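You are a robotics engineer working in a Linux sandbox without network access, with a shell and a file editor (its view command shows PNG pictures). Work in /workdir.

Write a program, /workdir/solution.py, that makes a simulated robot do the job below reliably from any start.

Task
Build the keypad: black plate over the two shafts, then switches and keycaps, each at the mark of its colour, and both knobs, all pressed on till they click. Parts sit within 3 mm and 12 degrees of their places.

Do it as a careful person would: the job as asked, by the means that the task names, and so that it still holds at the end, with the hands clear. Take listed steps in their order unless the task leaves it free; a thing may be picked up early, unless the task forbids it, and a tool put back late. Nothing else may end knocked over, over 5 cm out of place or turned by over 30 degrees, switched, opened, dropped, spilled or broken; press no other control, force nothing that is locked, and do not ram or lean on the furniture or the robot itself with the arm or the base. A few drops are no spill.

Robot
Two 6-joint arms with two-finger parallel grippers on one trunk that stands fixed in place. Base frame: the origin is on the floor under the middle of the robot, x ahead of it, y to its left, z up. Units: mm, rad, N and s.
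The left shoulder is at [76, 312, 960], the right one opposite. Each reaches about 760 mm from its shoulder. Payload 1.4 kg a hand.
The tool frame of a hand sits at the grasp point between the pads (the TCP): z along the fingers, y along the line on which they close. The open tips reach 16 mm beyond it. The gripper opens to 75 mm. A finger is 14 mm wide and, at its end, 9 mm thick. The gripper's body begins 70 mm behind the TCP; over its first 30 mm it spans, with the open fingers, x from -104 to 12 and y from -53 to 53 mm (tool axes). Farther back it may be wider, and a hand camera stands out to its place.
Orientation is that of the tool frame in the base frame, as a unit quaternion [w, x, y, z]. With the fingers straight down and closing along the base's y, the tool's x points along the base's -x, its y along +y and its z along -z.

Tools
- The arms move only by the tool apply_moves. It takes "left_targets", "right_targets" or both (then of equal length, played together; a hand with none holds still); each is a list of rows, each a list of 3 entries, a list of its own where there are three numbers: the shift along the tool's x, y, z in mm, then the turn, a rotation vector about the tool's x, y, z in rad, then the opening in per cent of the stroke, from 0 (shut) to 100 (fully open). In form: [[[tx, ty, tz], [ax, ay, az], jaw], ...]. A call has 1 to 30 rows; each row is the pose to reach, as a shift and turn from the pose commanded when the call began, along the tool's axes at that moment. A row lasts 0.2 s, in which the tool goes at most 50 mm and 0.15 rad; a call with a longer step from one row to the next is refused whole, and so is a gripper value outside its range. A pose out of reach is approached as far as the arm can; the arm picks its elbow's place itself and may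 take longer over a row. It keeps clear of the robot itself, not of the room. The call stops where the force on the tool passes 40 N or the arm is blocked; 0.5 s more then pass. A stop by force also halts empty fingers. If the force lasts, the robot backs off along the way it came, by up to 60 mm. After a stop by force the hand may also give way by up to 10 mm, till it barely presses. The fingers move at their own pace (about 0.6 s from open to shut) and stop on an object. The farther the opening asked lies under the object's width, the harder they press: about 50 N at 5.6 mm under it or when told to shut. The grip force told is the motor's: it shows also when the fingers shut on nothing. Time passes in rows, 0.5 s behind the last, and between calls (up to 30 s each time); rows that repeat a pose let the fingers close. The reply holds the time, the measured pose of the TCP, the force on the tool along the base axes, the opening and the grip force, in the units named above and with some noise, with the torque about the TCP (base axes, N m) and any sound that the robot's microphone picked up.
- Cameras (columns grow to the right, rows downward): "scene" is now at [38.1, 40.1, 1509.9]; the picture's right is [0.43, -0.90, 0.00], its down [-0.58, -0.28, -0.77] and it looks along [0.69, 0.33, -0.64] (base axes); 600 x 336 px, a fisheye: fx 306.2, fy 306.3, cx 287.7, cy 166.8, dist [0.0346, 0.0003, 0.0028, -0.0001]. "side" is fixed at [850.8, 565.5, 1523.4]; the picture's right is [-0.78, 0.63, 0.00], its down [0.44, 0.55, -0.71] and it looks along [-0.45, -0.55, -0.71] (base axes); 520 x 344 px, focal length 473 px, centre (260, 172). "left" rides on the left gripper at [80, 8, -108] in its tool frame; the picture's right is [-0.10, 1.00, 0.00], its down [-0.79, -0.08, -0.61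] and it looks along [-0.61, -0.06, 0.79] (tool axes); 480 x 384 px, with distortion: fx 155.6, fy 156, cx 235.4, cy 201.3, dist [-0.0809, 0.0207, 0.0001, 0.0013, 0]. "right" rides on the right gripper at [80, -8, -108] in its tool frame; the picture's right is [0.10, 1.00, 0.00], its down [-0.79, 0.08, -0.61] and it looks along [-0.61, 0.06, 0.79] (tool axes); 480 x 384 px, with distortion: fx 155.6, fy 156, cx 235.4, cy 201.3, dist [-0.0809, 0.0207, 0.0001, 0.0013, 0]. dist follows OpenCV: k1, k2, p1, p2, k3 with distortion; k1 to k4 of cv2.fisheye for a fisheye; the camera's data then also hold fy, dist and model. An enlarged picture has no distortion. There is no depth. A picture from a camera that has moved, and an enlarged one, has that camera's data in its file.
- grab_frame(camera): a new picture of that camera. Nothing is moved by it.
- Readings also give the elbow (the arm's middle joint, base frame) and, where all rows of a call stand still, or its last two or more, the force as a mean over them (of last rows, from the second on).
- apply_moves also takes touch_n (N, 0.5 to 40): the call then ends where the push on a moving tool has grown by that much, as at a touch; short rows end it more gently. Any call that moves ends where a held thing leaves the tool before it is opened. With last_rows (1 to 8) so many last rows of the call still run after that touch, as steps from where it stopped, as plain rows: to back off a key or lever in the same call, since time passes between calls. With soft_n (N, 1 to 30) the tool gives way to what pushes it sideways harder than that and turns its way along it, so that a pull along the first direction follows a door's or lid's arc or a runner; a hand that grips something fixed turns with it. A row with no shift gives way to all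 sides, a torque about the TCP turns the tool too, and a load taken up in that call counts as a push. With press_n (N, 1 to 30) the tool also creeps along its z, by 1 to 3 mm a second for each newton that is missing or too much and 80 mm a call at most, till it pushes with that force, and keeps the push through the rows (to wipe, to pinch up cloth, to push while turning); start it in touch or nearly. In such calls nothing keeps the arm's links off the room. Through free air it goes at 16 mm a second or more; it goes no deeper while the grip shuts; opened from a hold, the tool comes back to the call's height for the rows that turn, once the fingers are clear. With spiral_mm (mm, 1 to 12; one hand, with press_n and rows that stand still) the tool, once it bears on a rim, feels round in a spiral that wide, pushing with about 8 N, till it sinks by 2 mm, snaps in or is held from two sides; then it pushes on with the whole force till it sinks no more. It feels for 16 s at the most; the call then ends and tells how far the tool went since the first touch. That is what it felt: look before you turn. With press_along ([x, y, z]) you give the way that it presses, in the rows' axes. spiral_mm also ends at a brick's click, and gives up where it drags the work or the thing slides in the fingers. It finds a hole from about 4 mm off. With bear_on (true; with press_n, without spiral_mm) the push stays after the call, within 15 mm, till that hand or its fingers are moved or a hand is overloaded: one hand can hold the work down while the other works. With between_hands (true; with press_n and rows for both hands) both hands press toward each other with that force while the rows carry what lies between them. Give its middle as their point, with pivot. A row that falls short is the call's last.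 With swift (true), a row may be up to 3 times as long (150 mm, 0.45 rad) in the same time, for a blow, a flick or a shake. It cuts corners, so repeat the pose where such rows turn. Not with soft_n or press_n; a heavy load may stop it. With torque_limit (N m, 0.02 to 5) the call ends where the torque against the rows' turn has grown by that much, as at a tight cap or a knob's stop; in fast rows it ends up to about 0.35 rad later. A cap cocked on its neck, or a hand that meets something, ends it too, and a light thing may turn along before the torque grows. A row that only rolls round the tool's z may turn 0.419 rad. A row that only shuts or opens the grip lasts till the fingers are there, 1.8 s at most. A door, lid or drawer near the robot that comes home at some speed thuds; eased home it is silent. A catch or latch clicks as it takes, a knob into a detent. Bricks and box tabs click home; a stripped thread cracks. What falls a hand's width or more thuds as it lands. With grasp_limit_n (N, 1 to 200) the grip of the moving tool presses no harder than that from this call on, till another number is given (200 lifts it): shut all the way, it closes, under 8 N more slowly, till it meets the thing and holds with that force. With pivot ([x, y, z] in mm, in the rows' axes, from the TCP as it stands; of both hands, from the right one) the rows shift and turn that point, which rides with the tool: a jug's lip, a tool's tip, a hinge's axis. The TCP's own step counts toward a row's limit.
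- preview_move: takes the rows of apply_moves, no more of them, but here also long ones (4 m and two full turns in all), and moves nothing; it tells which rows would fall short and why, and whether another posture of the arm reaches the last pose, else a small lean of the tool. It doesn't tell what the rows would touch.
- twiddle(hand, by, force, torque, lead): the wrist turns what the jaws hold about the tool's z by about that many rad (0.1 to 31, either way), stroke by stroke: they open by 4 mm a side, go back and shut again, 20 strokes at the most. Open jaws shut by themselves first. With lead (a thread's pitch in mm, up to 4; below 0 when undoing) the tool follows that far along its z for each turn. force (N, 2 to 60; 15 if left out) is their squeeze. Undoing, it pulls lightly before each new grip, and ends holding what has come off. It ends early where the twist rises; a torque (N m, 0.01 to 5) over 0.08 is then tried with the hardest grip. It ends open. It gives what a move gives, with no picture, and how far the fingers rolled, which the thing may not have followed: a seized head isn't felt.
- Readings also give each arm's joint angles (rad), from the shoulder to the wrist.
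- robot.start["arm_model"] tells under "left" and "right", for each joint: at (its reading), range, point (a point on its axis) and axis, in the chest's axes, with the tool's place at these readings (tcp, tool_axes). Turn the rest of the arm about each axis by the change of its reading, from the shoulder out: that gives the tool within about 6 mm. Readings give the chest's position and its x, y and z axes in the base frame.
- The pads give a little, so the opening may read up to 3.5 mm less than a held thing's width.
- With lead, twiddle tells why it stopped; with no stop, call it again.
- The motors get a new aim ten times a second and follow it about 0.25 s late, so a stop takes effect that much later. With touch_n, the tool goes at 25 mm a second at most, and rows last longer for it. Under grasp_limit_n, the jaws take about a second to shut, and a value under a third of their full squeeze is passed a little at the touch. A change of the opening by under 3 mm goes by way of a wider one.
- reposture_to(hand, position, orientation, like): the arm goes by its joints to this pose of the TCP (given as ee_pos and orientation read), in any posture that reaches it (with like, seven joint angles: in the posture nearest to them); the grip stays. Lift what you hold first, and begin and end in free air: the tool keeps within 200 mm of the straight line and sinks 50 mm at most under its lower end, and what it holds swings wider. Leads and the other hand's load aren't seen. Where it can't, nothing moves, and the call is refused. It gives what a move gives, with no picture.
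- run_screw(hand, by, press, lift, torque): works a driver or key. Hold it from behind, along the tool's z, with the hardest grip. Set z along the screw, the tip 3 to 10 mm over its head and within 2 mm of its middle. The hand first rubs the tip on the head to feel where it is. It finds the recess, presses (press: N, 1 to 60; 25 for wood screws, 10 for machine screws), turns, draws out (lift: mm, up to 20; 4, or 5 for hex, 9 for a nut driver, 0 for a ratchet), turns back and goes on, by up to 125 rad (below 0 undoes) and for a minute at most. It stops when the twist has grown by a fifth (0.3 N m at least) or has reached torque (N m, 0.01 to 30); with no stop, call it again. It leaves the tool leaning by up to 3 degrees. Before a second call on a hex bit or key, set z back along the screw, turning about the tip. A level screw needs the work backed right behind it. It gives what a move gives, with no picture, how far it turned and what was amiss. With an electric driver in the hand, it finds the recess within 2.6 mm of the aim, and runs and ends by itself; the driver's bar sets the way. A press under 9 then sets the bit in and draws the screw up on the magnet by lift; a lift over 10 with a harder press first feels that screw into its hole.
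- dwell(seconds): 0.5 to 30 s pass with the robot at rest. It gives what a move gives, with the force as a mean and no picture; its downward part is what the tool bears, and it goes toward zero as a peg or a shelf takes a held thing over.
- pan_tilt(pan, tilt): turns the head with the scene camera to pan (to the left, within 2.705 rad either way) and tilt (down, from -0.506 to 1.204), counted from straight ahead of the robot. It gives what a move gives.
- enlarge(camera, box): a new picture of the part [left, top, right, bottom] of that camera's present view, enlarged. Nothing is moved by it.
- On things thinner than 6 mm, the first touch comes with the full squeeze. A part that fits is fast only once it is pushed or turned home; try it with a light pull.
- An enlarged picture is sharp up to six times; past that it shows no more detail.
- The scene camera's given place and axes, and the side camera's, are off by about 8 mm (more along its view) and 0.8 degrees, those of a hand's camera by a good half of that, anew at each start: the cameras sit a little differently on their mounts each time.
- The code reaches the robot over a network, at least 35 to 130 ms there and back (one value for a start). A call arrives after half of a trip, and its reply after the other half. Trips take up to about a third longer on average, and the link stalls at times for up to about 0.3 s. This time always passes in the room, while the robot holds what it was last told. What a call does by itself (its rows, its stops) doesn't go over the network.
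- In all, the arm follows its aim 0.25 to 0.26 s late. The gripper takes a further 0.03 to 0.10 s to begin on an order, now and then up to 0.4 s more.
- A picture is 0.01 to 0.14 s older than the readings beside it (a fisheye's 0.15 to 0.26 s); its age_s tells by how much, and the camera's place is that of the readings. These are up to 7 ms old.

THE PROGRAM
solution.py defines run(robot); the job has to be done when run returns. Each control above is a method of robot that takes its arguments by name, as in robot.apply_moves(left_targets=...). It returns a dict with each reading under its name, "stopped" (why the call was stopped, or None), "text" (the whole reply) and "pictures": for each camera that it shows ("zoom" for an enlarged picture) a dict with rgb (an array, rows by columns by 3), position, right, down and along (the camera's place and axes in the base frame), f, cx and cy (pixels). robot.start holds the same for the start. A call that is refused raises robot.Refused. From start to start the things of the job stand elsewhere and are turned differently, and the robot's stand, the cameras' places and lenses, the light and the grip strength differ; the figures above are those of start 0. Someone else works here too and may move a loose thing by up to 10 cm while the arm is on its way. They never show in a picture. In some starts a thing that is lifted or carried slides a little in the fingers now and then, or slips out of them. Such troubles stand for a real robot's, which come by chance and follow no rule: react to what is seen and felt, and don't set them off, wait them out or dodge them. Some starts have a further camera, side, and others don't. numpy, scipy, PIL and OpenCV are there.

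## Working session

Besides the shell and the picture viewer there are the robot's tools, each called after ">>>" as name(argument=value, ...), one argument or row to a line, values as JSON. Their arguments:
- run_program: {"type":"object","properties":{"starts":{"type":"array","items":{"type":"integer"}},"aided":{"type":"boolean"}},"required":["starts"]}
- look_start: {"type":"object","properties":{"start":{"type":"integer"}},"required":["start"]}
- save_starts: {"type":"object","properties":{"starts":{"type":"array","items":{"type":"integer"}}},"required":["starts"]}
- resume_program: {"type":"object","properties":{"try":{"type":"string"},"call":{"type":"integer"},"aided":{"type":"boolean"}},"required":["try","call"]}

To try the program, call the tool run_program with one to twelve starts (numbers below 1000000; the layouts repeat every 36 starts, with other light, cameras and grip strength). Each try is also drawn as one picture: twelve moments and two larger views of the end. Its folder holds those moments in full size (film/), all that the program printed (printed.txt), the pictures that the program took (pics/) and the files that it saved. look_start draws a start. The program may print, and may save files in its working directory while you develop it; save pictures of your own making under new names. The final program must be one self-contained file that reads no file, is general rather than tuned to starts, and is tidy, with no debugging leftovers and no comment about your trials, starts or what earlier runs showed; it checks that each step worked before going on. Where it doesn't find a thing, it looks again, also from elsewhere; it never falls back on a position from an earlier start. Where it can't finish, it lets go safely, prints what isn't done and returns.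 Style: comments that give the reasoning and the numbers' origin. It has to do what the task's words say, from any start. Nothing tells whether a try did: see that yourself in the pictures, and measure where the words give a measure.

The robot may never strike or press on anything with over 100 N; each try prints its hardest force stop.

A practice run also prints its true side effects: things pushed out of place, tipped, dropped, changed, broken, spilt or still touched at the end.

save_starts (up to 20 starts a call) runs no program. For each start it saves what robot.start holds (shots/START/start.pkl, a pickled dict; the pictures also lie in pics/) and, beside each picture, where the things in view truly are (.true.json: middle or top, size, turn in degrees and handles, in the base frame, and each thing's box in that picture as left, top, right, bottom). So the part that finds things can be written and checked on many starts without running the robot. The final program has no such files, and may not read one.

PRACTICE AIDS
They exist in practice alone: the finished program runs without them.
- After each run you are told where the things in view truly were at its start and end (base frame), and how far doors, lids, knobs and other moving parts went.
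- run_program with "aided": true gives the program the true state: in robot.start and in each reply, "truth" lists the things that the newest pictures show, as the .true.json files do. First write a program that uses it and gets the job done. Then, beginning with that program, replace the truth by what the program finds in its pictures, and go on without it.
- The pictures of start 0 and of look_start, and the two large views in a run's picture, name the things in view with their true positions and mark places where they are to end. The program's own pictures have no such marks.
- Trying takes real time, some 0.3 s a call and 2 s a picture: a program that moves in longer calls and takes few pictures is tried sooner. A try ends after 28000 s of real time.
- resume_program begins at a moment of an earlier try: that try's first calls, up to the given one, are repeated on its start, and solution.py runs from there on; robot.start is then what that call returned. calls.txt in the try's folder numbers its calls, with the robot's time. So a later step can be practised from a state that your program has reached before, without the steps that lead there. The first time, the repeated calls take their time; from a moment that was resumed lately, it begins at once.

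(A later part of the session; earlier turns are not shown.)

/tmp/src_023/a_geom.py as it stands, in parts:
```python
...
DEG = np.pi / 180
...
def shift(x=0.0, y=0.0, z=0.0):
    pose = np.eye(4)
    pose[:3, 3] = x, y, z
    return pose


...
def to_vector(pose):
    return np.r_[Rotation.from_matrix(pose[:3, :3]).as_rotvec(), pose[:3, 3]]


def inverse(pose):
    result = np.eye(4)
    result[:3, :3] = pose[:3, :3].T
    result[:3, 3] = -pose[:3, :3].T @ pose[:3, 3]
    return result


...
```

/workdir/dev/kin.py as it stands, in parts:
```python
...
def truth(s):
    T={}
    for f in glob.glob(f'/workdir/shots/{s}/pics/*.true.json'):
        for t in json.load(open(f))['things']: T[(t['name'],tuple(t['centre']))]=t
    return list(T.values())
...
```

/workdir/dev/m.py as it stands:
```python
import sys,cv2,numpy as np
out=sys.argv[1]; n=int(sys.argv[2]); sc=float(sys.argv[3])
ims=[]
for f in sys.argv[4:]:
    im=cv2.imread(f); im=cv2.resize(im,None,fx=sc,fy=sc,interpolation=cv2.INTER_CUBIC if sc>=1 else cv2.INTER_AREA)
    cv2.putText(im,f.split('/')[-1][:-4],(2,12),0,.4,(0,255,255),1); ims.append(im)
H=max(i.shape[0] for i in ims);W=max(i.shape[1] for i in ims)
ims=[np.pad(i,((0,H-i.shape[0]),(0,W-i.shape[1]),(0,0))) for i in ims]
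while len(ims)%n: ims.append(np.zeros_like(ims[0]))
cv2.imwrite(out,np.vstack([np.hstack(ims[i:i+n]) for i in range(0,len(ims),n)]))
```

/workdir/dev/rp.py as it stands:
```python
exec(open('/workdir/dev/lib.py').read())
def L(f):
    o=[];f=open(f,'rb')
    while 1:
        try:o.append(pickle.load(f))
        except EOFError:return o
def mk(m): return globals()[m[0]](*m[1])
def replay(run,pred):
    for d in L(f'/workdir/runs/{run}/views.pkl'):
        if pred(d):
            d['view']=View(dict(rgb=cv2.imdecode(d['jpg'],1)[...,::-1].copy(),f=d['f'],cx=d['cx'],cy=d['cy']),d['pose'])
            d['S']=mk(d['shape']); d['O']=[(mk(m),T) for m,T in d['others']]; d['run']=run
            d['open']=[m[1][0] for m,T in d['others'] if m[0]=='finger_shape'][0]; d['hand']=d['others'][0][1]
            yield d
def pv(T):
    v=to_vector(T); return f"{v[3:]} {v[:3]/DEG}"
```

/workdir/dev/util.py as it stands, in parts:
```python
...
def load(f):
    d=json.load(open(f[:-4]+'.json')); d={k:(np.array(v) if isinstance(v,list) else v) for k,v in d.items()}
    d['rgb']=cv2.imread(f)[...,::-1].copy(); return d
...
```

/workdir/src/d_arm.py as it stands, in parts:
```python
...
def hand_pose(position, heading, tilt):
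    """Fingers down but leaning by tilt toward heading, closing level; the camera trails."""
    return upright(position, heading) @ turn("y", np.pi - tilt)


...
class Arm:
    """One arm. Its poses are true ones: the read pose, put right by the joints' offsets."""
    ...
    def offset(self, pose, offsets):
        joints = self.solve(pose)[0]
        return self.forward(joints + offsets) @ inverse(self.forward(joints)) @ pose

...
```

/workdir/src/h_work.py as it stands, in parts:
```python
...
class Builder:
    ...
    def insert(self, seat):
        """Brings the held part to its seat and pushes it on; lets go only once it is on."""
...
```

```bash
cd /workdir; cat > dev/t33.py <<'EOF'
exec(open('/workdir/dev/rp.py').read())
class Rb: pass
D=pickle.load(open('/tmp/cal.pkl','rb'))
X=[]
for (run,h),R in D.items():
    s=int(run.split('start')[1])%36
    rb=Rb(); rb.start=pickle.load(open(f'shots/{s}/start.pkl','rb')); a=Arm(rb,h); R2=[]
    for r in R:
        if r['kind']=='case' and r['after']>6 and run[:3]!='029': continue
        if all(np.linalg.norm((r['read']-q['read'])[:3]*[100,100,100,1])>15 for q in R2): R2.append(r)
    if len(R2)<10: continue
    f=lambda r,x:shift(*x[6:9])@a.offset(r,x[:6])
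    def res(x):
        E=[]
        for r in R2:
            P=f(r['read'],x)@r['inhand']
            e=(P-r['true'])[:3,3]; rot=to_vector(inverse(r['true'])@P)[:3]/DEG*np.array([1,1,.3]) if r['kind']=='case' else np.zeros(3)
            E.append(np.r_[e,rot*3])
        return np.array(E)
    sol=least_squares(lambda x:np.r_[res(x).ravel(),x/np.r_[[.05]*6,30,30,30]],np.zeros(9),x_scale=np.r_[[.01]*6,3,3,3],loss='soft_l1',f_scale=3)
    x=sol.x
    d0=(a.offset(a.read,x[:6])-a.read)[:3,3]
    nom=hand_pose((330,250*a.side,850),0,0)
    d1=(a.offset(nom,x[:6])-nom)[:3,3]
    nom=hand_pose((330,250*a.side,850),0,25*DEG)
    d2=(a.offset(nom,x[:6])-nom)[:3,3]
    print(run,h[0],x[:6]/DEG,'t',x[6:],'start',d0+x[6:],'nom',d1+x[6:],'nom25',d2+x[6:],a.read[:3,3])
    X.append(np.r_[x[6:],d0+x[6:],d1+x[6:],d2+x[6:]])
X=np.array(X); print(np.sqrt((X**2).mean(0)).reshape(-1,3))
EOF
timeout 500 python3 dev/t33.py 2>&1 | tail -40; cat dev/t31.py
```

```text
023_start6 l [-0.55  0.17 -0.15  2.97  1.55 -3.63] t [10.73  1.44 -1.71] start [ 1.26  6.05 -0.33] nom [-0.56  2.47  0.36] nom25 [-0.21  2.98 -4.41] [304.2 138.3 981. ]
023_start24 l [ 0.04  1.   -0.23  1.56  1.86 -0.56] t [ 3.73 -3.41  4.  ] start [1.95 3.65 0.59] nom [-2.32  2.79  1.49] nom25 [-2.03  3.08 -0.57] [306.5 134.1 980.8]
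023_start0 l [ 0.28  0.79 -0.69  1.5   0.27  2.89] t [ 3.63 -3.62  1.61] start [-0.11 -1.79  2.01] nom [0.62 1.21 1.41] nom25 [ 0.86  1.33 -0.09] [246.1 481.7 980.3]
029_start47 r [-0.81  0.47 -0.75  3.58  1.31  4.6 ] t [ 9.97 -4.03 -2.71] start [-1.09 -3.02  1.11] nom [-0.65 -2.15  0.89] nom25 [-0.57 -2.65 -4.61] [ 349.1 -231.7  981. ]
029_start47 l [-0.55  0.6   0.86 -0.64  1.65  1.68] t [ 2.82 -1.21  7.49] start [1.42 1.99 1.95] nom [-0.75  2.87  1.63] nom25 [-0.8   3.08  1.73] [296.1 408.8 978.3]
029_start63 l [-0.27  0.19 -0.04 -2.23  0.9  -1.15] t [-9.53  0.88  1.65] start [-2.63  7.    0.29] nom [-0.18 -0.18 -0.71] nom25 [-0.39 -0.59  3.61] [248.1 480.1 979.2]
029_start63 r [-0.27  0.85 -1.27 -3.3   1.48 -5.04] t [-17.53  -2.56   1.78] start [-2.59  6.37  0.71] nom [ 2.29 -0.39  0.04] nom25 [1.83 0.52 7.87] [ 314.3 -107.2  980.8]
029_start45 r [-0.   -0.13  0.39 -0.97 -0.55  3.99] t [-2.99 -2.54  0.18] start [-0.28 -0.79 -1.36] nom [-0.79 -0.8  -1.22] nom25 [-0.9  -0.73  0.06] [ 355.  -255.5  980.7]
029_start45 l [-0.49  0.63  0.14 -2.27  1.36  1.64] t [-6.56 -1.83  3.8 ] start [ 1.2   4.77 -0.22] nom [ 0.96 -0.22 -1.17] nom25 [ 0.78 -0.54  2.99] [286.4 425.5 979.2]
029_start48 r [-0.28  0.35 -0.47  0.05 -0.61 -1.08] t [-3.15  3.07 -1.51] start [-0.62 -0.39 -1.37] nom [-0.59 -0.54 -1.64] nom25 [-0.47 -0.42 -0.83] [ 317.8 -233.9  980.5]
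029_start48 l [-0.22  0.93 -0.25  0.73  0.47 -1.43] t [3.24 1.82 5.36] start [1.63 0.35 3.11] nom [0.03 1.56 2.55] nom25 [0.18 1.69 1.75] [284.2 431.  979.7]
029_start65 r [ 0.13 -0.2  -0.06 -0.83 -1.13  3.12] t [-4.69 -0.8  -1.06] start [-1.16 -1.53 -0.85] nom [-0.02 -0.35 -0.74] nom25 [-0.02 -0.15  1.15] [ 235.7 -314.8  980. ]
029_start65 l [-0.64  1.04  1.03 -0.01  1.15  1.71] t [ 9.43 -0.36  8.31] start [5.46 0.65 0.62] nom [1.   2.71 0.63] nom25 [ 0.93  3.15 -0.79] [312.5 362.9 978.5]
[[8.   2.4  3.99]
 [2.11 3.74 1.38]
 [1.08 1.74 1.28]
 [0.96 1.98 3.21]]
# collect (read pose, object in camera frame, true object pose)
exec(open('/workdir/dev/rp.py').read())
import sys,re; sys.path.insert(0,'dev'); from kin import truth
class Rb: pass
out={}
for run in sys.argv[1:]:
    s=int(run.split('start')[1])%36; T=truth(s); c=[t for t in T if t['name']=='keypad case'][0]
    C=upright([*c['centre'][:2],780],c['yaw']*DEG)@shift(0,7)
    rb=Rb(); rb.start=pickle.load(open(f'shots/{s}/start.pkl','rb')); arms={h:Arm(rb,h) for h in('left','right')}
    Ls=open(f'runs/{run}/log.txt').read().split('\n'); V={d['n']:d for d in L(f'runs/{run}/views.pkl')}
    hand=None; disp={h:np.zeros(3) for h in arms}; nkey=0; tw={}
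    for l in Ls:
        if l.startswith('  call'): hand=l.split()[1]
        v=[np.array(x.split(),float) for x in re.findall(r'\[([-0-9. e]*?)\]',l)]
        if l.startswith('cal '): arms[hand].offsets=v[0]*DEG
        if l.startswith('displace'): disp[hand]=v[0]
        if l.startswith('  TOUCH') or l.startswith('  ON'): nkey+=1
        m=re.match(r'(case|part ([a-z ]+?)) \[.*\] ([0-9.]+) (\d+) $',l)
        if m and float(m[3])>.8 and int(m[4]) in V:
            d=V[int(m[4])]; P=from_vector(np.r_[v[1]*DEG,v[0]]); H=d['others'][0][1]; a=arms[hand]
            read=a.as_read(shift(*-disp[hand])@H)
            if m[1]=='case': true=C; kind='case'
            else:
                if 'plate' in m[2] or P[2,3]>772: continue
                cand=[t for t in T if all(w in t['name'].split() for w in m[2].split()) and 'plate' not in t['name']]
                t=min(cand,key=lambda t:np.hypot(*(np.array(t['centre'][:2])-P[:2,3])))
                if np.hypot(*(np.array(t['centre'][:2])-P[:2,3]))>32: continue
                true=upright([*t['centre'][:2],760],t['yaw']*DEG); kind=m[2]
            out.setdefault((run,hand),[]).append(dict(read=read,inhand=inverse(H)@P,mount=inverse(H)@d['pose'],true=true,kind=kind,n=int(m[4]),after=nkey))
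pickle.dump(out,open('/tmp/cal.pkl','wb'))
print({k:len(v) for k,v in out.items()})
```

```bash
cd /workdir; timeout 550 python3 dev/t29.py 029 023 022 019 2>&1 | tail -40; grep -h "allowed?" runs/029*/log.txt runs/02[1-3]*/log.txt | cut -c1-260 | sed 's/\[[^]]*\]//' | sed 's/[0-9]\+/N/g' | sort | uniq -c | sort -rn | head -12
```

```text
019_start33 R 35 white [165. 147. 115.] [1.13 1.   0.78] sd [0.01 0.01] wood  28/0.87 p90 31 yel  43/0.95 red   7/0.85 | bal wood  31/0.81 yel  49/0.93 red   5/0.78
019_start33 L 12 white [210. 184. 139.] [1.14 1.   0.76] sd [0.01 0.01] wood  27/0.79 p90 30 yel  41/0.88 red   8/0.80 | bal wood  29/0.68 yel  47/0.81 red   4/0.69
019_start34 L 45 white [195. 165. 129.] [1.18 1.   0.78] sd [0.03 0.02] wood  27/0.84 p90 29 yel  39/0.91 red   6/0.82 | bal wood  31/0.76 yel  46/0.86 red   3/0.72
019_start5 R 30 white [170. 149. 120.] [1.15 1.   0.8 ] sd [0.02 0.01] wood  27/0.86 p90 29 yel  40/0.94 red   7/0.84 | bal wood  31/0.80 yel  46/0.92 red   5/0.77
019_start5 L 31 white [159. 145. 117.] [1.1  1.   0.81] sd [0.01 0.01] wood  28/0.83 p90 31 yel  43/0.91 red   7/0.86 | bal wood  30/0.76 yel  48/0.87 red   6/0.80
019_start6 L 39 white [226. 187. 141.] [1.21 1.   0.76] sd [0.04 0.01] wood  26/0.81 p90 28 yel  39/0.89 red   7/0.81 | bal wood  30/0.70 yel  48/0.83 red   4/0.70
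019_start6 R 7 white [237. 199. 152.] [1.2  1.   0.77] sd [0.02 0.01] wood  26/0.88 p90 29 yel  40/0.93 red   7/0.83 | bal wood  31/0.81 yel  48/0.90 red   5/0.74
022_start2 L 2 white [191. 165. 132.] [1.16 1.   0.8 ] sd [0.01 0.01] wood  27/0.85 p90 29 yel  41/0.88 red   7/0.79 | bal wood  31/0.78 yel  47/0.83 red   4/0.69
022_start34 L 2 white [192. 167. 132.] [1.16 1.   0.79] sd [0.03 0.02] wood  26/0.86 p90 29 yel  40/0.91 red   6/0.85 | bal wood  30/0.80 yel  47/0.88 red   4/0.78
022_start6 L 2 white [245. 210. 163.] [1.17 1.   0.78] sd [0. 0.] wood  26/0.84 p90 32 yel  40/0.87 red   7/0.82 | bal wood  30/0.76 yel  47/0.80 red   4/0.73
023_start0 L 42 white [230. 210. 170.] [1.11 1.   0.82] sd [0.04 0.02] wood  27/0.83 p90 30 yel  40/0.90 red   6/0.83 | bal wood  29/0.77 yel  45/0.87 red   4/0.76
023_start0 R 2 white [182. 166. 144.] [1.1  1.   0.86] sd [0. 0.] wood  27/0.87 p90 30 yel  42/0.70 red   9/0.63 | bal wood  30/0.83 yel  48/0.62 red   4/0.53
023_start2 L 27 white [195. 169. 138.] [1.15 1.   0.81] sd [0.   0.01] wood  27/0.86 p90 29 yel  41/0.89 red   6/0.78 | bal wood  30/0.80 yel  47/0.85 red   3/0.69
023_start24 L 60 white [218. 194. 156.] [1.12 1.   0.8 ] sd [0.08 0.03] wood  27/0.82 p90 31 yel  42/0.86 red   7/0.80 | bal wood  30/0.74 yel  47/0.81 red   4/0.72
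023_start24 R 8 white [217. 189. 154.] [1.15 1.   0.81] sd [0.01 0.  ] wood  27/0.87 p90 30 yel  41/0.94 red   7/0.83 | bal wood  31/0.82 yel  47/0.91 red   5/0.76
023_start6 L 34 white [220. 179. 134.] [1.2  1.   0.75] sd [0.02 0.01] wood  26/0.82 p90 28 yel  40/0.89 red   7/0.81 | bal wood  30/0.71 yel  49/0.83 red   3/0.70
023_start6 R 6 white [235. 196. 152.] [1.19 1.   0.77] sd [0.01 0.  ] wood  26/0.88 p90 29 yel  40/0.92 red   7/0.85 | bal wood  31/0.81 yel  48/0.87 red   5/0.76
029_start45 R 17 white [161. 158. 136.] [1.01 1.   0.86] sd [0.01 0.01] wood  31/0.82 p90 33 yel  46/0.92 red   7/0.81 | bal wood  30/0.79 yel  46/0.91 red   4/0.77
029_start45 L 22 white [150. 135. 108.] [1.11 1.   0.81] sd [0.01 0.03] wood  28/0.84 p90 31 yel  41/0.89 red   7/0.82 | bal wood  30/0.79 yel  45/0.85 red   4/0.75
029_start47 R 29 white [186. 162. 128.] [1.15 1.   0.79] sd [0.01 0.02] wood  28/0.87 p90 30 yel  42/0.96 red   8/0.86 | bal wood  31/0.80 yel  49/0.94 red   6/0.79
029_start47 L 4 white [171. 148. 115.] [1.15 1.   0.77] sd [0.01 0.01] wood  27/0.84 p90 30 yel  41/0.87 red   7/0.84 | bal wood  30/0.76 yel  48/0.80 red   4/0.76
029_start48 R 28 white [132. 151. 140.] [0.87 1.   0.92] sd [0.01 0.02] wood  37/0.77 p90 41 yel  56/0.91 red   5/0.75 | bal wood  30/0.78 yel  48/0.91 red   3/0.77
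029_start48 L 6 white [175. 152. 119.] [1.15 1.   0.78] sd [0.01 0.01] wood  28/0.85 p90 31 yel  41/0.90 red   8/0.87 | bal wood  31/0.78 yel  47/0.86 red   7/0.81
029_start61 L 2 white [245. 216. 170.] [1.13 1.   0.79] sd [0. 0.] wood  28/0.84 p90 31 yel  41/0.82 red   8/0.75 | bal wood  30/0.77 yel  47/0.73 red   3/0.64
029_start63 L 28 white [172. 163. 139.] [1.06 1.   0.85] sd [0.01 0.01] wood  29/0.80 p90 33 yel  44/0.86 red   6/0.78 | bal wood  30/0.75 yel  47/0.83 red   3/0.73
029_start63 R 4 white [179. 172. 146.] [1.04 1.   0.84] sd [0.   0.01] wood  30/0.86 p90 33 yel  46/0.94 red   6/0.83 | bal wood  30/0.83 yel  48/0.92 red   4/0.78
029_start65 R 40 white [161. 146. 118.] [1.11 1.   0.81] sd [0.01 0.01] wood  28/0.86 p90 31 yel  44/0.95 red   6/0.85 | bal wood  30/0.80 yel  48/0.93 red   4/0.79
029_start65 L 9 white [163. 140. 107.] [1.15 1.   0.76] sd [0.01 0.01] wood  28/0.84 p90 30 yel  42/0.95 red   8/0.88 | bal wood  32/0.76 yel  48/0.92 red   6/0.82
     22   allowed?  every row is in reach
      4   allowed?  right hand would fall short: row N (row N: the arm would meet the robot's body; short by N.N mm and N.N rad; no clear posture reaches the last pose from here)
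      1   allowed?  right hand would fall short: row N, N, N, N (row N: the arm would meet the other arm; short by N.N mm and N.N rad; another posture of the arm reaches the last pose)
      1   allowed?  right hand would fall short: row N, N, N (row N: joint N at its end (N is at the shoulder); short by N.N mm and N.N rad; no clear posture reaches the last pose from here; it does with the tool 
      1   allowed?  right hand would fall short: row N (row N: the arm would meet the robot's body; short by N.N mm and N.N rad; no clear posture reaches the last pose from here; it does with the tool turned by [N.N, 
      1   allowed?  right hand would fall short: row N (row N: the arm would meet the robot's body; short by N.N mm and N.N rad; no clear posture reaches the last pose from here; it does with the tool turned by [N.N
      1   allowed?  right hand would fall short: row N (row N: the arm would meet the robot's body; short by N.N mm and N.N rad; no clear posture reaches the last pose from here; it does with the tool turned by [-N.N,
      1   allowed?  left hand would fall short: row N, N, N, N, N, N (row N: joint N at its end (N is at the shoulder); short by N.N mm and N.N rad; no clear posture reaches the last pose from here)
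      1   allowed?  left hand would fall short: row N, N, N, N, N (row N: joint N, N at its end (N is at the shoulder); short by N.N mm and N.N rad; no clear posture reaches the last pose from here; it does with t
      1   allowed?  left hand would fall short: row N, N, N, N, N (row N: joint N at its end (N is at the shoulder); short by N.N mm and N.N rad; no clear posture reaches the last pose from here; it does with the 
```

```bash
cd /workdir; grep -n -B14 "SETBACK" runs/029_start47/log.txt | cut -c1-200 | head -70; grep -h "^found" runs/029*/log.txt | awk '{print $2,$3,$NF}' | sed 's/\[.* / /' | sort -k3 -n | awk '{a[$2 ~ /keycap|switch/ ? $2 : $1] = a[$2 ~ /keycap|switch/ ? $2 : $1] " " $NF} END {for (k in a) print k, a[k]}' | cut -c1-420
```

```text
136-plan red switch right 32.73 3.24 seat 2.32 [-42.    0.   -2.5] [  0.   0. 180.] -4.71 0.0
137-  call left 11 at [ 417.96  -29.55 1043.08] F [ 0.6  0.  -1.2] 74.9 t=168.8      miss [-0.09 -0.08 -8.26] [-0.13  0.36  0.17]
138-  call left 30 at [ 136.48  591.03 1051.36] F [ 0.3  0.1 -1. ] 74.9 t=175.8      miss [-1.62  1.09  0.01] [0.21 0.24 0.03]
139-  call right 28 at [ 480.97  -51.75 1061.11] F [-3.9 -2.6 -3.2] 24.2 t=183.1      miss [ 0.99 -2.4   4.88] [ 0.4  -0.01  0.42]
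140-  call right 11 at [564.8    1.81 847.36] F [-4.8 -3.2 -0.1] 24.2 t=185.9      miss [-3.83 -1.61 -3.82] [-0.17  0.16 -0.22]
141-spot red switch [574.43  11.69 761.94] [ 0.07 -0.23 54.92] off [1.48 3.41 1.07] [np.float64(0.95)] 37
142-  call right 5 at [574.76  11.29 810.31] F [2.8 1.5 0.8] 24.2 t=187.9      miss [2.94 3.46 1.16] [ 0.08 -0.08  0.09]
143-part red switch [574.64  10.9  762.81] [-0.02  0.11 55.09] moved [-0.52 -0.63  0.86] [0.03 0.11 0.17] 1.0 38 
144-  take error [  5.01   0.45 -21.83]
145-  call right 6 at [569.69   5.92 783.28] F [ 2.6  1.8 -0.8] 24.2 t=190.0      miss [-2.19 -1.08 -4.97] [-0.33  0.74  0.21]
146-part red switch [574.14   7.12 758.76] [ 0.14  0.   58.67] moved [-3.9  -2.38 -3.19] [ 0.12 -0.06  3.75] 0.45 39 
147-  take error [1.3  3.3  0.63]
148-  call right 2 at [571.54   4.36 783.23] F [ 5.3  2.5 -0.2] 24.2 t=191.4      miss [-0.19  1.24 -0.61] [ 0.32 -0.6   0.23]
149-part red switch [573.58   6.62 759.42] [ 0.08 -0.03 53.11] moved [-4.63 -2.21 -2.53] [ 0.06 -0.06 -1.81] 0.27 40 
150:SETBACK the red switch was lost from sight
--
533-  call right 4 at [499.37 -92.36 810.04] F [-0.3  0.7  1.5] 22.1 t=634.4 
534-  call right 5 at [497.76 -92.91 834.18] F [-0.4  0.1 -1.3] 22.1 t=636.1      miss [ -1.54  -0.53 -11.06] [-0.27  0.65 -0.04]
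535-case [493.01 -97.69 781.99] [  -0.23   -0.16 -141.38] 0.99 140 
536-part yellow keycap [503.76 -89.22 797.03] [  -1.39    0.4  -141.16] moved [0.36 0.1  0.59] [-0.7  -0.7   0.21] 0.95 141 
537-  CHECK yellow keycap [0.36 0.1  0.59] [-0.7  -0.7   0.21] 0.95 False 0 T[518, -96, 800]t0
538-  allowed? [ 183.69 -238.02  777.94] every row is in reach
539-  allowed? [ 182.56 -236.89  777.49] every row is in reach
540-plan relay green keycap right -10.07 4.22 direct 14.63
541-  call right 5 at [497.7  -93.93 898.12] F [-1.3  0.2 -0.8] 22.1 t=645.5      miss [-0.17 -1.28  1.42] [ 0.1  -0.13  0.09]
542-  call right 14 at [ 181.71 -236.8   901.48] F [-2.   1.3  0.3] 32.3 t=649.1      miss [-0.85  0.09  4.81] [-0.26 -0.25 -0.46]
543-  call right 4 at [ 187.52 -237.3   843.06] F [0.4 0.9 1.7] 32.3 t=650.6      miss [ 4.97 -0.51  0.62] [-0.06 -0.26  0.13]
544-spot green keycap [ 176.49 -237.79  761.25] [-0.45 -0.92 62.35] off [-4.75 -1.21  1.73] [np.float64(0.7)] 142
545-  call right 6 at [ 176.83 -236.99  799.69] F [ 0.  -1.   0.8] 32.3 t=652.9      miss [-0.87  1.05 -2.02] [-0.02 -0.01  0.2 ]
546-part green keycap [ 176.37 -237.78  761.74] [  0.     0.   -27.64] moved [0. 0. 0.] [0. 0. 0.] 0.0 143 
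547:SETBACK the green keycap was lost from sight
--
601-part green keycap [340.85 -74.25 764.89] [0.15 0.21 6.16] moved [-0.47  0.12 -0.08] [ 0.16  0.2  -2.85] 0.57 152 
602-  take error [2.41 1.23 1.23]
603-  call right 3 at [340.24 -73.97 782.25] F [-1.1  0.   0. ] 27.3 t=729.9      miss [ 1.46  0.46 -0.86] [-0.38 -0.22 -0.16]
604-part green keycap [341.02 -74.22 764.92] [0.11 0.17 7.8 ] moved [-0.3   0.11 -0.05] [ 0.12  0.16 -1.2 ] 0.52 153 
605-  take error [1.03 1.15 1.01]
606-  call right 4 at [339.86 -72.69 782.2 ] F [-0.1  0.3  0.6] 17.7 t=731.8 
607-held0 [ 3.51 -0.05 16.94] [  -0.09 -165.03   -0.69]
608-  call right 5 at [337.58 -75.08 849.42] F [1.6 1.5 0.2] 17.7 t=733.5      miss [-2.21 -2.37 -7.54] [ 0.47  0.86 -0.18]
609-  call right 7 at [ 481.53 -106.5   862.32] F [-4.5 -0.6 -1.4] 17.7 t=735.6      miss [0.03 0.57 5.87] [ 0.82 -0.6   0.  ]
610-  call right 2 at [ 481.71 -107.93  852.16] F [-0.3  0.   1.2] 17.6 t=736.6      miss [ 0.3  -0.95  2.06] [-0.29 -0.05 -0.06]
611-case [494.67 -97.86 781.48] [  -0.15   -0.34 -141.44] 0.99 154 
612-  call right 4 at [ 484.66 -105.82  831.47] F [0.5 0.3 0.6] 17.6 t=738.4      miss [ 1.63  1.31 -0.13] [-0.25  0.02 -0.11]
613-part green keycap [ 485.95 -105.79  813.98] [-0.35  2.52 36.44] moved [ 0.11 -0.89 -0.22] [ 0.5   2.22 -2.28] 0.31 155 
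614-  slid? [ 4.13  0.38 -3.07] [-0.41  2.25  0.57] 0.42
615:SETBACK the green keycap sits badly in the fingers
switch  0.6 0.61 0.75 0.75 0.75 0.76 0.76 0.77 0.77 0.78 0.78 0.78 0.79 0.79 0.79 0.79 0.79 0.79 0.79 0.8 0.81 0.81 0.81 0.81 0.82 0.83 0.83 0.83 0.83 0.85 0.86 0.88 0.88 0.88 0.91 0.91 0.91 0.92 0.92 0.92 0.93 0.93 0.93 0.93 0.93 0.93 0.94 0.94 0.94 0.94 0.94 0.94 0.94 0.95 0.95 0.95 0.95 0.95 0.95 0.96 0.96 0.96 0.96 0.96 0.96 0.96 0.96 0.96 0.97 0.99 0.99 1.0
plate  0.64 0.85 0.94 0.94 0.97 1.0 1.0
knob  0.67 1.0 1.0 1.0 1.0 1.0 1.0 1.0 1.0 1.0 1.0 1.0 1.0 1.0 1.0 1.0 1.0 1.0 1.0 1.0 1.0 1.0 1.0 1.0 1.0 1.0 1.0 1.0 1.0 1.0 1.0 1.0 1.0 1.0 1.0 1.0 1.0 1.0 1.0 1.0 1.0 1.0 1.0 1.0 1.0 1.0 1.0 1.0 1.0 1.0 1.0 1.0 1.0 1.0 1.0 1.0 1.0 1.0 1.0 1.0 1.0 1.0 1.0 1.0 1.0 1.0 1.0 1.0 1.0 1.0 1.0 1.0
keycap  0.33 0.34 0.34 0.35 0.35 0.35 0.36 0.59 0.61 0.62 0.63 0.68 0.68 0.69 0.69 0.69 0.69 0.69 0.69 0.69 0.69 0.7 0.7 0.7 0.7 0.7 0.7 0.71 0.71 0.71 0.72 0.72 0.72 0.72 0.73 0.73 0.74 0.74 0.75 0.75 0.75 0.75 0.75 0.76 0.76 0.76 0.76 0.76 0.76 0.76 0.76 0.78 0.78 0.78 0.79 0.79 0.79 0.82 0.84 0.86 0.87 0.87 0.87 0.87 0.88 0.89 0.89 0.9 0.9 0.9 0.9 0.92 0.92 0.95 0.96 0.96 0.96 0.96 0.97 0.97 0.97 0.98 0.98 0.98 0.
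```

```bash
cd /workdir; R=runs/029_start47; python3 dev/m.py /tmp/a.png 4 0.8 $R/fit_037.jpg $R/fit_038.jpg $R/fit_039.jpg $R/fit_040.jpg $R/fit_142.jpg $R/fit_152.jpg $R/fit_153.jpg $R/fit_155.jpg; cat dev/rp.py; sed -n 150,175p $R/log.txt | cut -c1-170
```

```text
exec(open('/workdir/dev/lib.py').read())
def L(f):
    o=[];f=open(f,'rb')
    while 1:
        try:o.append(pickle.load(f))
        except EOFError:return o
def mk(m): return globals()[m[0]](*m[1])
def replay(run,pred):
    for d in L(f'/workdir/runs/{run}/views.pkl'):
        if pred(d):
            d['view']=View(dict(rgb=cv2.imdecode(d['jpg'],1)[...,::-1].copy(),f=d['f'],cx=d['cx'],cy=d['cy']),d['pose'])
            d['S']=mk(d['shape']); d['O']=[(mk(m),T) for m,T in d['others']]; d['run']=run
            d['open']=[m[1][0] for m,T in d['others'] if m[0]=='finger_shape'][0]; d['hand']=d['others'][0][1]
            yield d
def pv(T):
    v=to_vector(T); return f"{v[3:]} {v[:3]/DEG}"
SETBACK the red switch was lost from sight
  call right 16 at [ 485.23  -49.08 1054.02] F [-10.6  -3.5  -5.6] 24.2 t=196.0      miss [ 0.32 -2.12  4.24] [ 0.09 -0.52 -0.51]
  call right 28 at [ 138.08 -582.7  1049.97] F [ 0.5 -0.6  0.2] 24.2 t=202.6      miss [ 3.18 -2.7   0.02] [-0.19  0.08 -0.28]
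found knob [ 337.72 -174.2   761.82] [-0.03  0.02 85.11] 1.0
found knob [ 424.7  -310.01  761.88] [-0.09 -0.1  -3.51] 1.0
found blue keycap [ 375.15 -235.78  760.23] [ -0.65  -0.48 136.25] 0.99
found blue switch [514.08 136.68 760.37] [  0.36  -0.21 175.12] 0.94
found yellow keycap [ 443.   -266.02  760.87] [ -0.8   -0.17 105.89] 0.92
found yellow switch [462.55  47.16 760.16] [-0.42  0.4  21.33] 0.88
found red keycap [ 238.62 -130.72  758.83] [-0.09  0.02 -2.59] 0.87
found green switch [569.77  63.9  761.33] [  0.41   0.19 150.12] 0.86
found red switch [573.02   8.28 760.79] [  0.44   0.27 144.4 ] 0.83
found green keycap [ 181.24 -236.58  759.52] [ 0.34 -0.18 61.56] 0.78
map 41
plan red switch left 32.75 3.72 seat 3.07 [-42.    0.   -2.5] [ 0.  0. 90.] -4.71 0.0
  call left 28 at [ 489.01   57.57 1055.87] F [-2.6  1.7 -1.7] 24.9 t=218.5      miss [1.2  0.6  4.48] [-0.26 -0.19 -0.28]
  call left 10 at [568.81  11.11 850.41] F [ 0.7 -1.2  0.5] 24.9 t=221.2      miss [-0.53  0.04 -0.63] [-0.03  0.   -0.13]
spot red switch [575.12   7.03 760.65] [ -0.03  -0.31 144.57] off [ 2.1  -1.25 -0.14] [np.float64(0.95)] 42
  call left 6 at [573.37   7.29 811.02] F [-8.5  4.4  1.2] 24.9 t=223.5      miss [ 2.05 -2.42  3.18] [ 0.24 -0.21  0.07]
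part red switch [574.92   7.13 760.75] [  0.22   0.46 -35.32] moved [-0.23 -0.03  0.1 ] [0.07 0.5  0.1 ] 0.99 43 
  take error [  3.16   0.13 -25.82]
  call left 7 at [570.51   9.02 786.18] F [-2.   1.   1.8] 24.9 t=225.8      miss [-0.57 -0.84  0.21] [ 0.21 -0.04  0.14]
part red switch [575.8    5.21 760.29] [  0.33  -0.08 -34.46] moved [ 1.61 -1.09 -0.36] [0.34 0.02 0.97] 0.89 44 
  take error [-2.11 -0.12 -1.46]
  call left 2 at [571.47   9.34 781.74] F [-3.8  3.6  0.1] 24.9 t=227.2      miss [-0.43  1.44 -3.81] [-0.03  0.13  0.44]
part red switch [575.07   4.64 760.62] [  0.41  -0.09 -34.64] moved [ 1.34 -1.97 -0.03] [0.41 0.04 0.79] 0.89 45 
```

View /tmp/a.png

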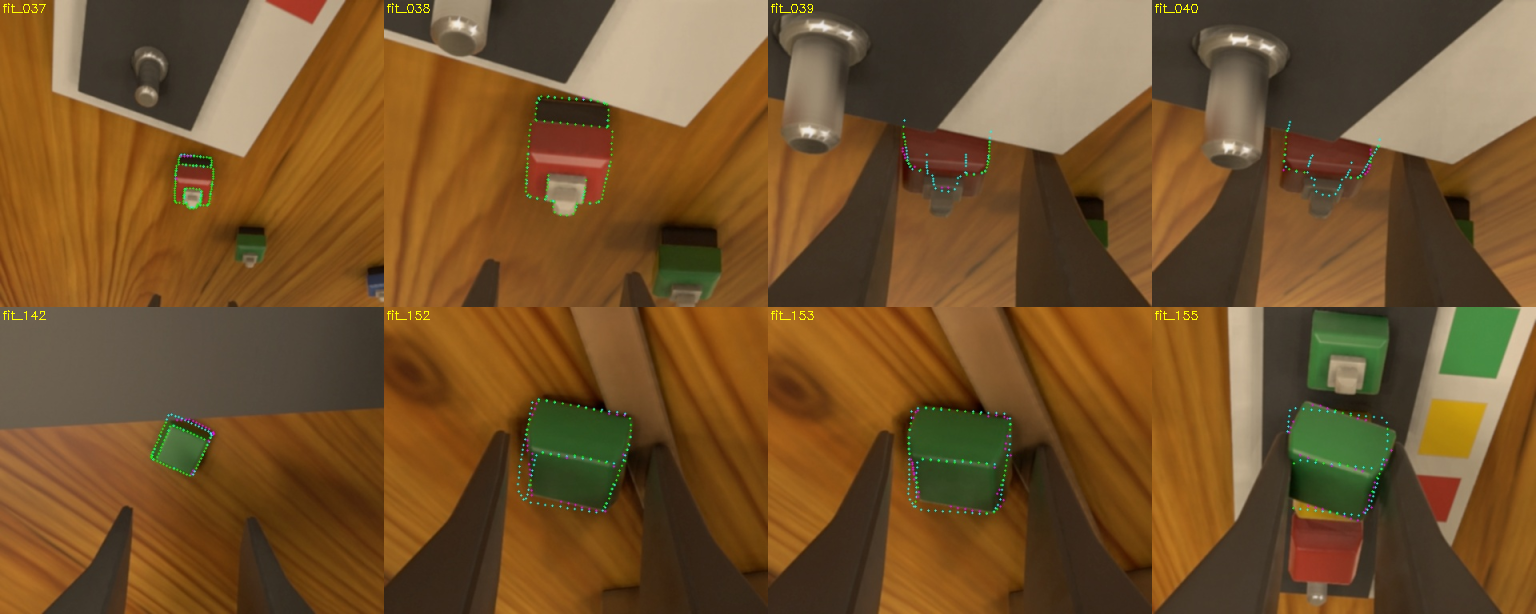

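```bash
cd /workdir; R=runs/029_start47; sed -n 547,600p $R/log.txt | grep -v "^found" | cut -c1-175; grep "found plate" $R/log.txt; python3 -c "
import sys; sys.path.insert(0,'dev'); from kin import truth
for t in truth(11):
    if 'plate' in t['name'] or 'case' in t['name']: print(t)"; python3 dev/m.py /tmp/a.png 4 0.8 $R/fit_14[5-9].jpg $R/fit_15[01].jpg
```

```text
SETBACK the green keycap was lost from sight
  call right 14 at [ 174.9  -238.19  805.15] F [-0.8  0.3 -3.5] 32.3 t=654.2 {'right hand out of reach, approached as far as the arm can': "row 1 (row 1: the arm would meet th
  call right 19 at [ 138.76 -579.26 1045.31] F [ 0.3  1.3 -1.4] 32.3 t=658.9      miss [ 3.88  0.7  -4.68] [-0.61  0.1  -0.31]
map 144
  allowed? [ 183.69 -237.98  777.98] every row is in reach
  allowed? [ 185.47 -237.28  777.91] every row is in reach
plan relay green keycap right -30.07 4.33 direct 14.58
  call right 16 at [ 248.93 -227.61 1010.83] F [ 1.2 -1.5  0.1] 32.3 t=674.3      miss [-1.54 -2.13  3.19] [0.26 0.11 0.33]
  call right 9 at [ 185.92 -234.7   842.65] F [-0.5 -0.2  1.6] 32.3 t=676.8      miss [ 0.52  2.74 -0.16] [-0.05 -0.47 -0.26]
spot green keycap [ 175.35 -236.93  758.72] [-0.2  -0.14 62.74] off [-5.89 -0.39 -0.83] [np.float64(0.81)] 145
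  call right 6 at [ 180.05 -237.02  801.8 ] F [ 0.4 -1.   0.7] 32.3 t=679.0      miss [ 0.56  0.48 -0.3 ] [-0.18  0.    0.21]
part green keycap [ 175.96 -237.3   760.11] [ -0.05   0.36 -26.7 ] moved [ 0.8   0.05 -1.63] [-0.14  0.34  0.56] 0.53 146 
  take error [ -0.62   0.27 -23.49]
  call right 6 at [ 179.32 -239.14  781.67] F [-0.8  0.3  1.4] 32.3 t=681.2      miss [-0.89 -1.38  0.17] [ 0.21  0.22 -0.08]
  call right 5 at [ 179.59 -238.6   781.45] F [-0.3 -1.8  8.9] 32.1 t=682.8      miss [-1.52 -0.89  8.46] [0.17 1.36 0.08]
  call right 2 at [ 179.83 -239.15  782.17] F [0.8 1.3 0.7] 32.3 t=683.9      miss [ 0.2  -0.6   1.71] [-0.06  0.13  0.23]
  felt 765.47 seen 758.72 bench 761.74
part green keycap [ 175.68 -236.76  765.45] [  0.24  -0.18 -28.03] moved [ 0.42  0.51 -0.02] [ 0.27 -0.12 -0.76] 0.59 147 
  take error [-0.09 -1.96  1.54]
  call right 2 at [ 178.98 -238.08  782.26] F [1.6 0.4 0.6] 32.3 t=685.2      miss [-0.98 -0.72 -1.7 ] [ 0.41  0.73 -0.39]
part green keycap [ 175.8  -236.53  765.47] [  0.27  -0.06 -28.04] moved [ 0.42  0.78 -0.  ] [ 0.27  0.   -0.77] 0.6 148 
  take error [-1.44 -1.19  1.72]
  call right 4 at [ 178.4  -237.02  782.06] F [ 1.8 -1.2  0.8] 17.2 t=687.2 
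held0 [-6.2   0.02 15.61] [-26.49 147.28  -7.5 ]
  call right 7 at [ 178.43 -238.05  893.39] F [-0.6  0.9 -0.7] 17.2 t=693.7      miss [ 0.1  -1.1  -3.28] [-0.28 -0.47  0.16]
  call right 15 at [341.04 -73.   901.23] F [-1.3 -1.1  0.1] 17.2 t=697.5      miss [-0.84 -0.42  4.57] [-0.19 -0.55 -0.39]
  call right 5 at [344.58 -70.58 800.57] F [-0.3 -0.6  1. ] 17.2 t=699.1      miss [ 2.66  2.04 -2.69] [-0.32 -0.05 -0.27]
  call right 4 at [341.15 -72.36 786.3 ] F [-0.5 -0.1  0.8] 17.2 t=700.6      miss [-0.8   0.22  2.02] [-0.12  0.16  0.13]
  call right 7 at [339.81 -71.36 783.27] F [ 0.5 -0.1  7.4] 17.2 t=702.7      miss [-1.64  1.81 10.1 ] [0.01 0.82 0.21]
  call right 4 at [340.42 -71.94 782.7 ] F [-2.4 -1.5 11.9] 17.2 t=704.1      miss [-1.05  1.21 14.52] [0.03 0.91 0.38]
  call right 3 at [340.64 -71.27 784.26] F [-0.8 -0.8  3.3] 17.2 t=705.4      miss [0.2  0.7  2.61] [0.09 0.01 0.29]
  call right 4 at [340.08 -71.07 784.38] F [-1.1 -0.6  4.4] 27.1 t=707.0 
  call right 5 at [337.77 -71.81 812.22] F [-0.2  0.  -1.4] 27.1 t=708.8      miss [-2.29 -0.76 -7.29] [ 0.53 -0.07 -0.02]
plan green keycap right 15.0 0.82 seat 0.81 [14.   0.  14.5] [  0.   0. 180.] -2.05 0.0
  call right 4 at [338.13 -72.63 856.32] F [-0.1  0.9 -0.8] 27.1 t=710.9      miss [ 0.38 -0.84 -0.44] [ 0.07 -0.08  0.11]
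  call right 18 at [336.58 -68.11 860.32] F [-1.9 -2.  -0.3] 27.1 t=715.4      miss [-1.12  0.22  3.57] [-0.29  0.17  0.38]
  call right 2 at [340.54 -66.54 853.99] F [-0.1 -0.3  2.2] 27.1 t=716.5      miss [2.85 1.8  3.15] [-0.38 -0.52 -0.18]
spot green keycap [343.   -73.22 760.69] [ 1.93  0.39 10.44] off [ 3.28 -4.65 -7.03] [np.float64(0.62)] 149
plan green keycap right 15.0 0.82 seat 0.81 [14.   0.  14.5] [  0.   0. 180.] -2.05 0.0
  call right 4 at [339.75 -75.36 852.57] F [-1.2 -0.4 -0.8] 27.1 t=718.7      miss [-1.22 -1.72 -4.29] [ 0.77  0.52 -0.25]
  call right 2 at [343.75 -71.93 848.76] F [0.3 0.1 1.2] 27.1 t=719.8      miss [2.72 1.64 5.03] [-0.26 -0.91  0.15]
spot green keycap [343.35 -73.81 761.78] [1.67 0.49 9.  ] off [ 0.35 -0.59  1.1 ] [np.float64(0.58)] 150
  call right 6 at [339.28 -74.36 801.63] F [-0.8 -0.4  0.5] 27.1 t=722.0      miss [-2.03 -0.22 -0.43] [-0.34  0.26 -0.58]
part green keycap [342.93 -73.91 761.96] [ 0.4   0.15 11.86] moved [-0.45 -0.03  0.22] [0.41 0.12 2.85] 0.56 151 
  take error [ -1.63   0.14 -21.1 ]
  call right 5 at [341.21 -74.72 782.82] F [ 3.8  3.8 -1.1] 27.1 t=724.0      miss [ 0.24 -0.42 -0.4 ] [ 0.22 -0.03  0.79]
  call right 5 at [340.57 -73.57 781.32] F [-1.4 -0.9  7.2] 27.1 t=725.7      miss [0.37 1.38 7.1 ] [-0.22 -0.26 -0.05]
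  call right 4 at [340.94 -73.57 780.89] F [-2.  -1.9  9. ] 27.1 t=727.1      miss [ 0.76  1.37 11.71] [-0.35 -0.39 -0.26]
  call right 3 at [340.66 -73.09 781.83] F [-0.5  0.6  2.3] 27.3 t=728.4      miss [-0.3  0.5  2. ] [-0.1  -0.26 -0.11]
  felt 764.97 seen 761.78 bench 761.74
found plate [340.86 -60.17 772.95] [-0.23  0.05 33.97] 0.85
{'name': 'keypad case', 'centre': [503.0, -99.0, 778.0], 'size': [196.0, 66.0, 36.0], 'yaw': -141.0, 'tilt': 0, 'foot_top_z': [760.0, 796.0], 'box': [44, 205, 121, 249]}
{'name': 'black switch plate', 'centre': [355.0, -67.0, 774.0], 'size': [184.0, 36.0, 4.0], 'yaw': -146.0, 'tilt': 0, 'foot_top_z': [772.0, 776.0], 'box': [-2, 157, 94, 213]}
{'name': 'plate rest', 'centre': [355.0, -67.0, 766.0], 'size': [130.0, 48.0, 12.0], 'yaw': -146.0, 'tilt': 0, 'foot_top_z': [760.0, 772.0], 'box': [22, 162, 88, 200]}
```

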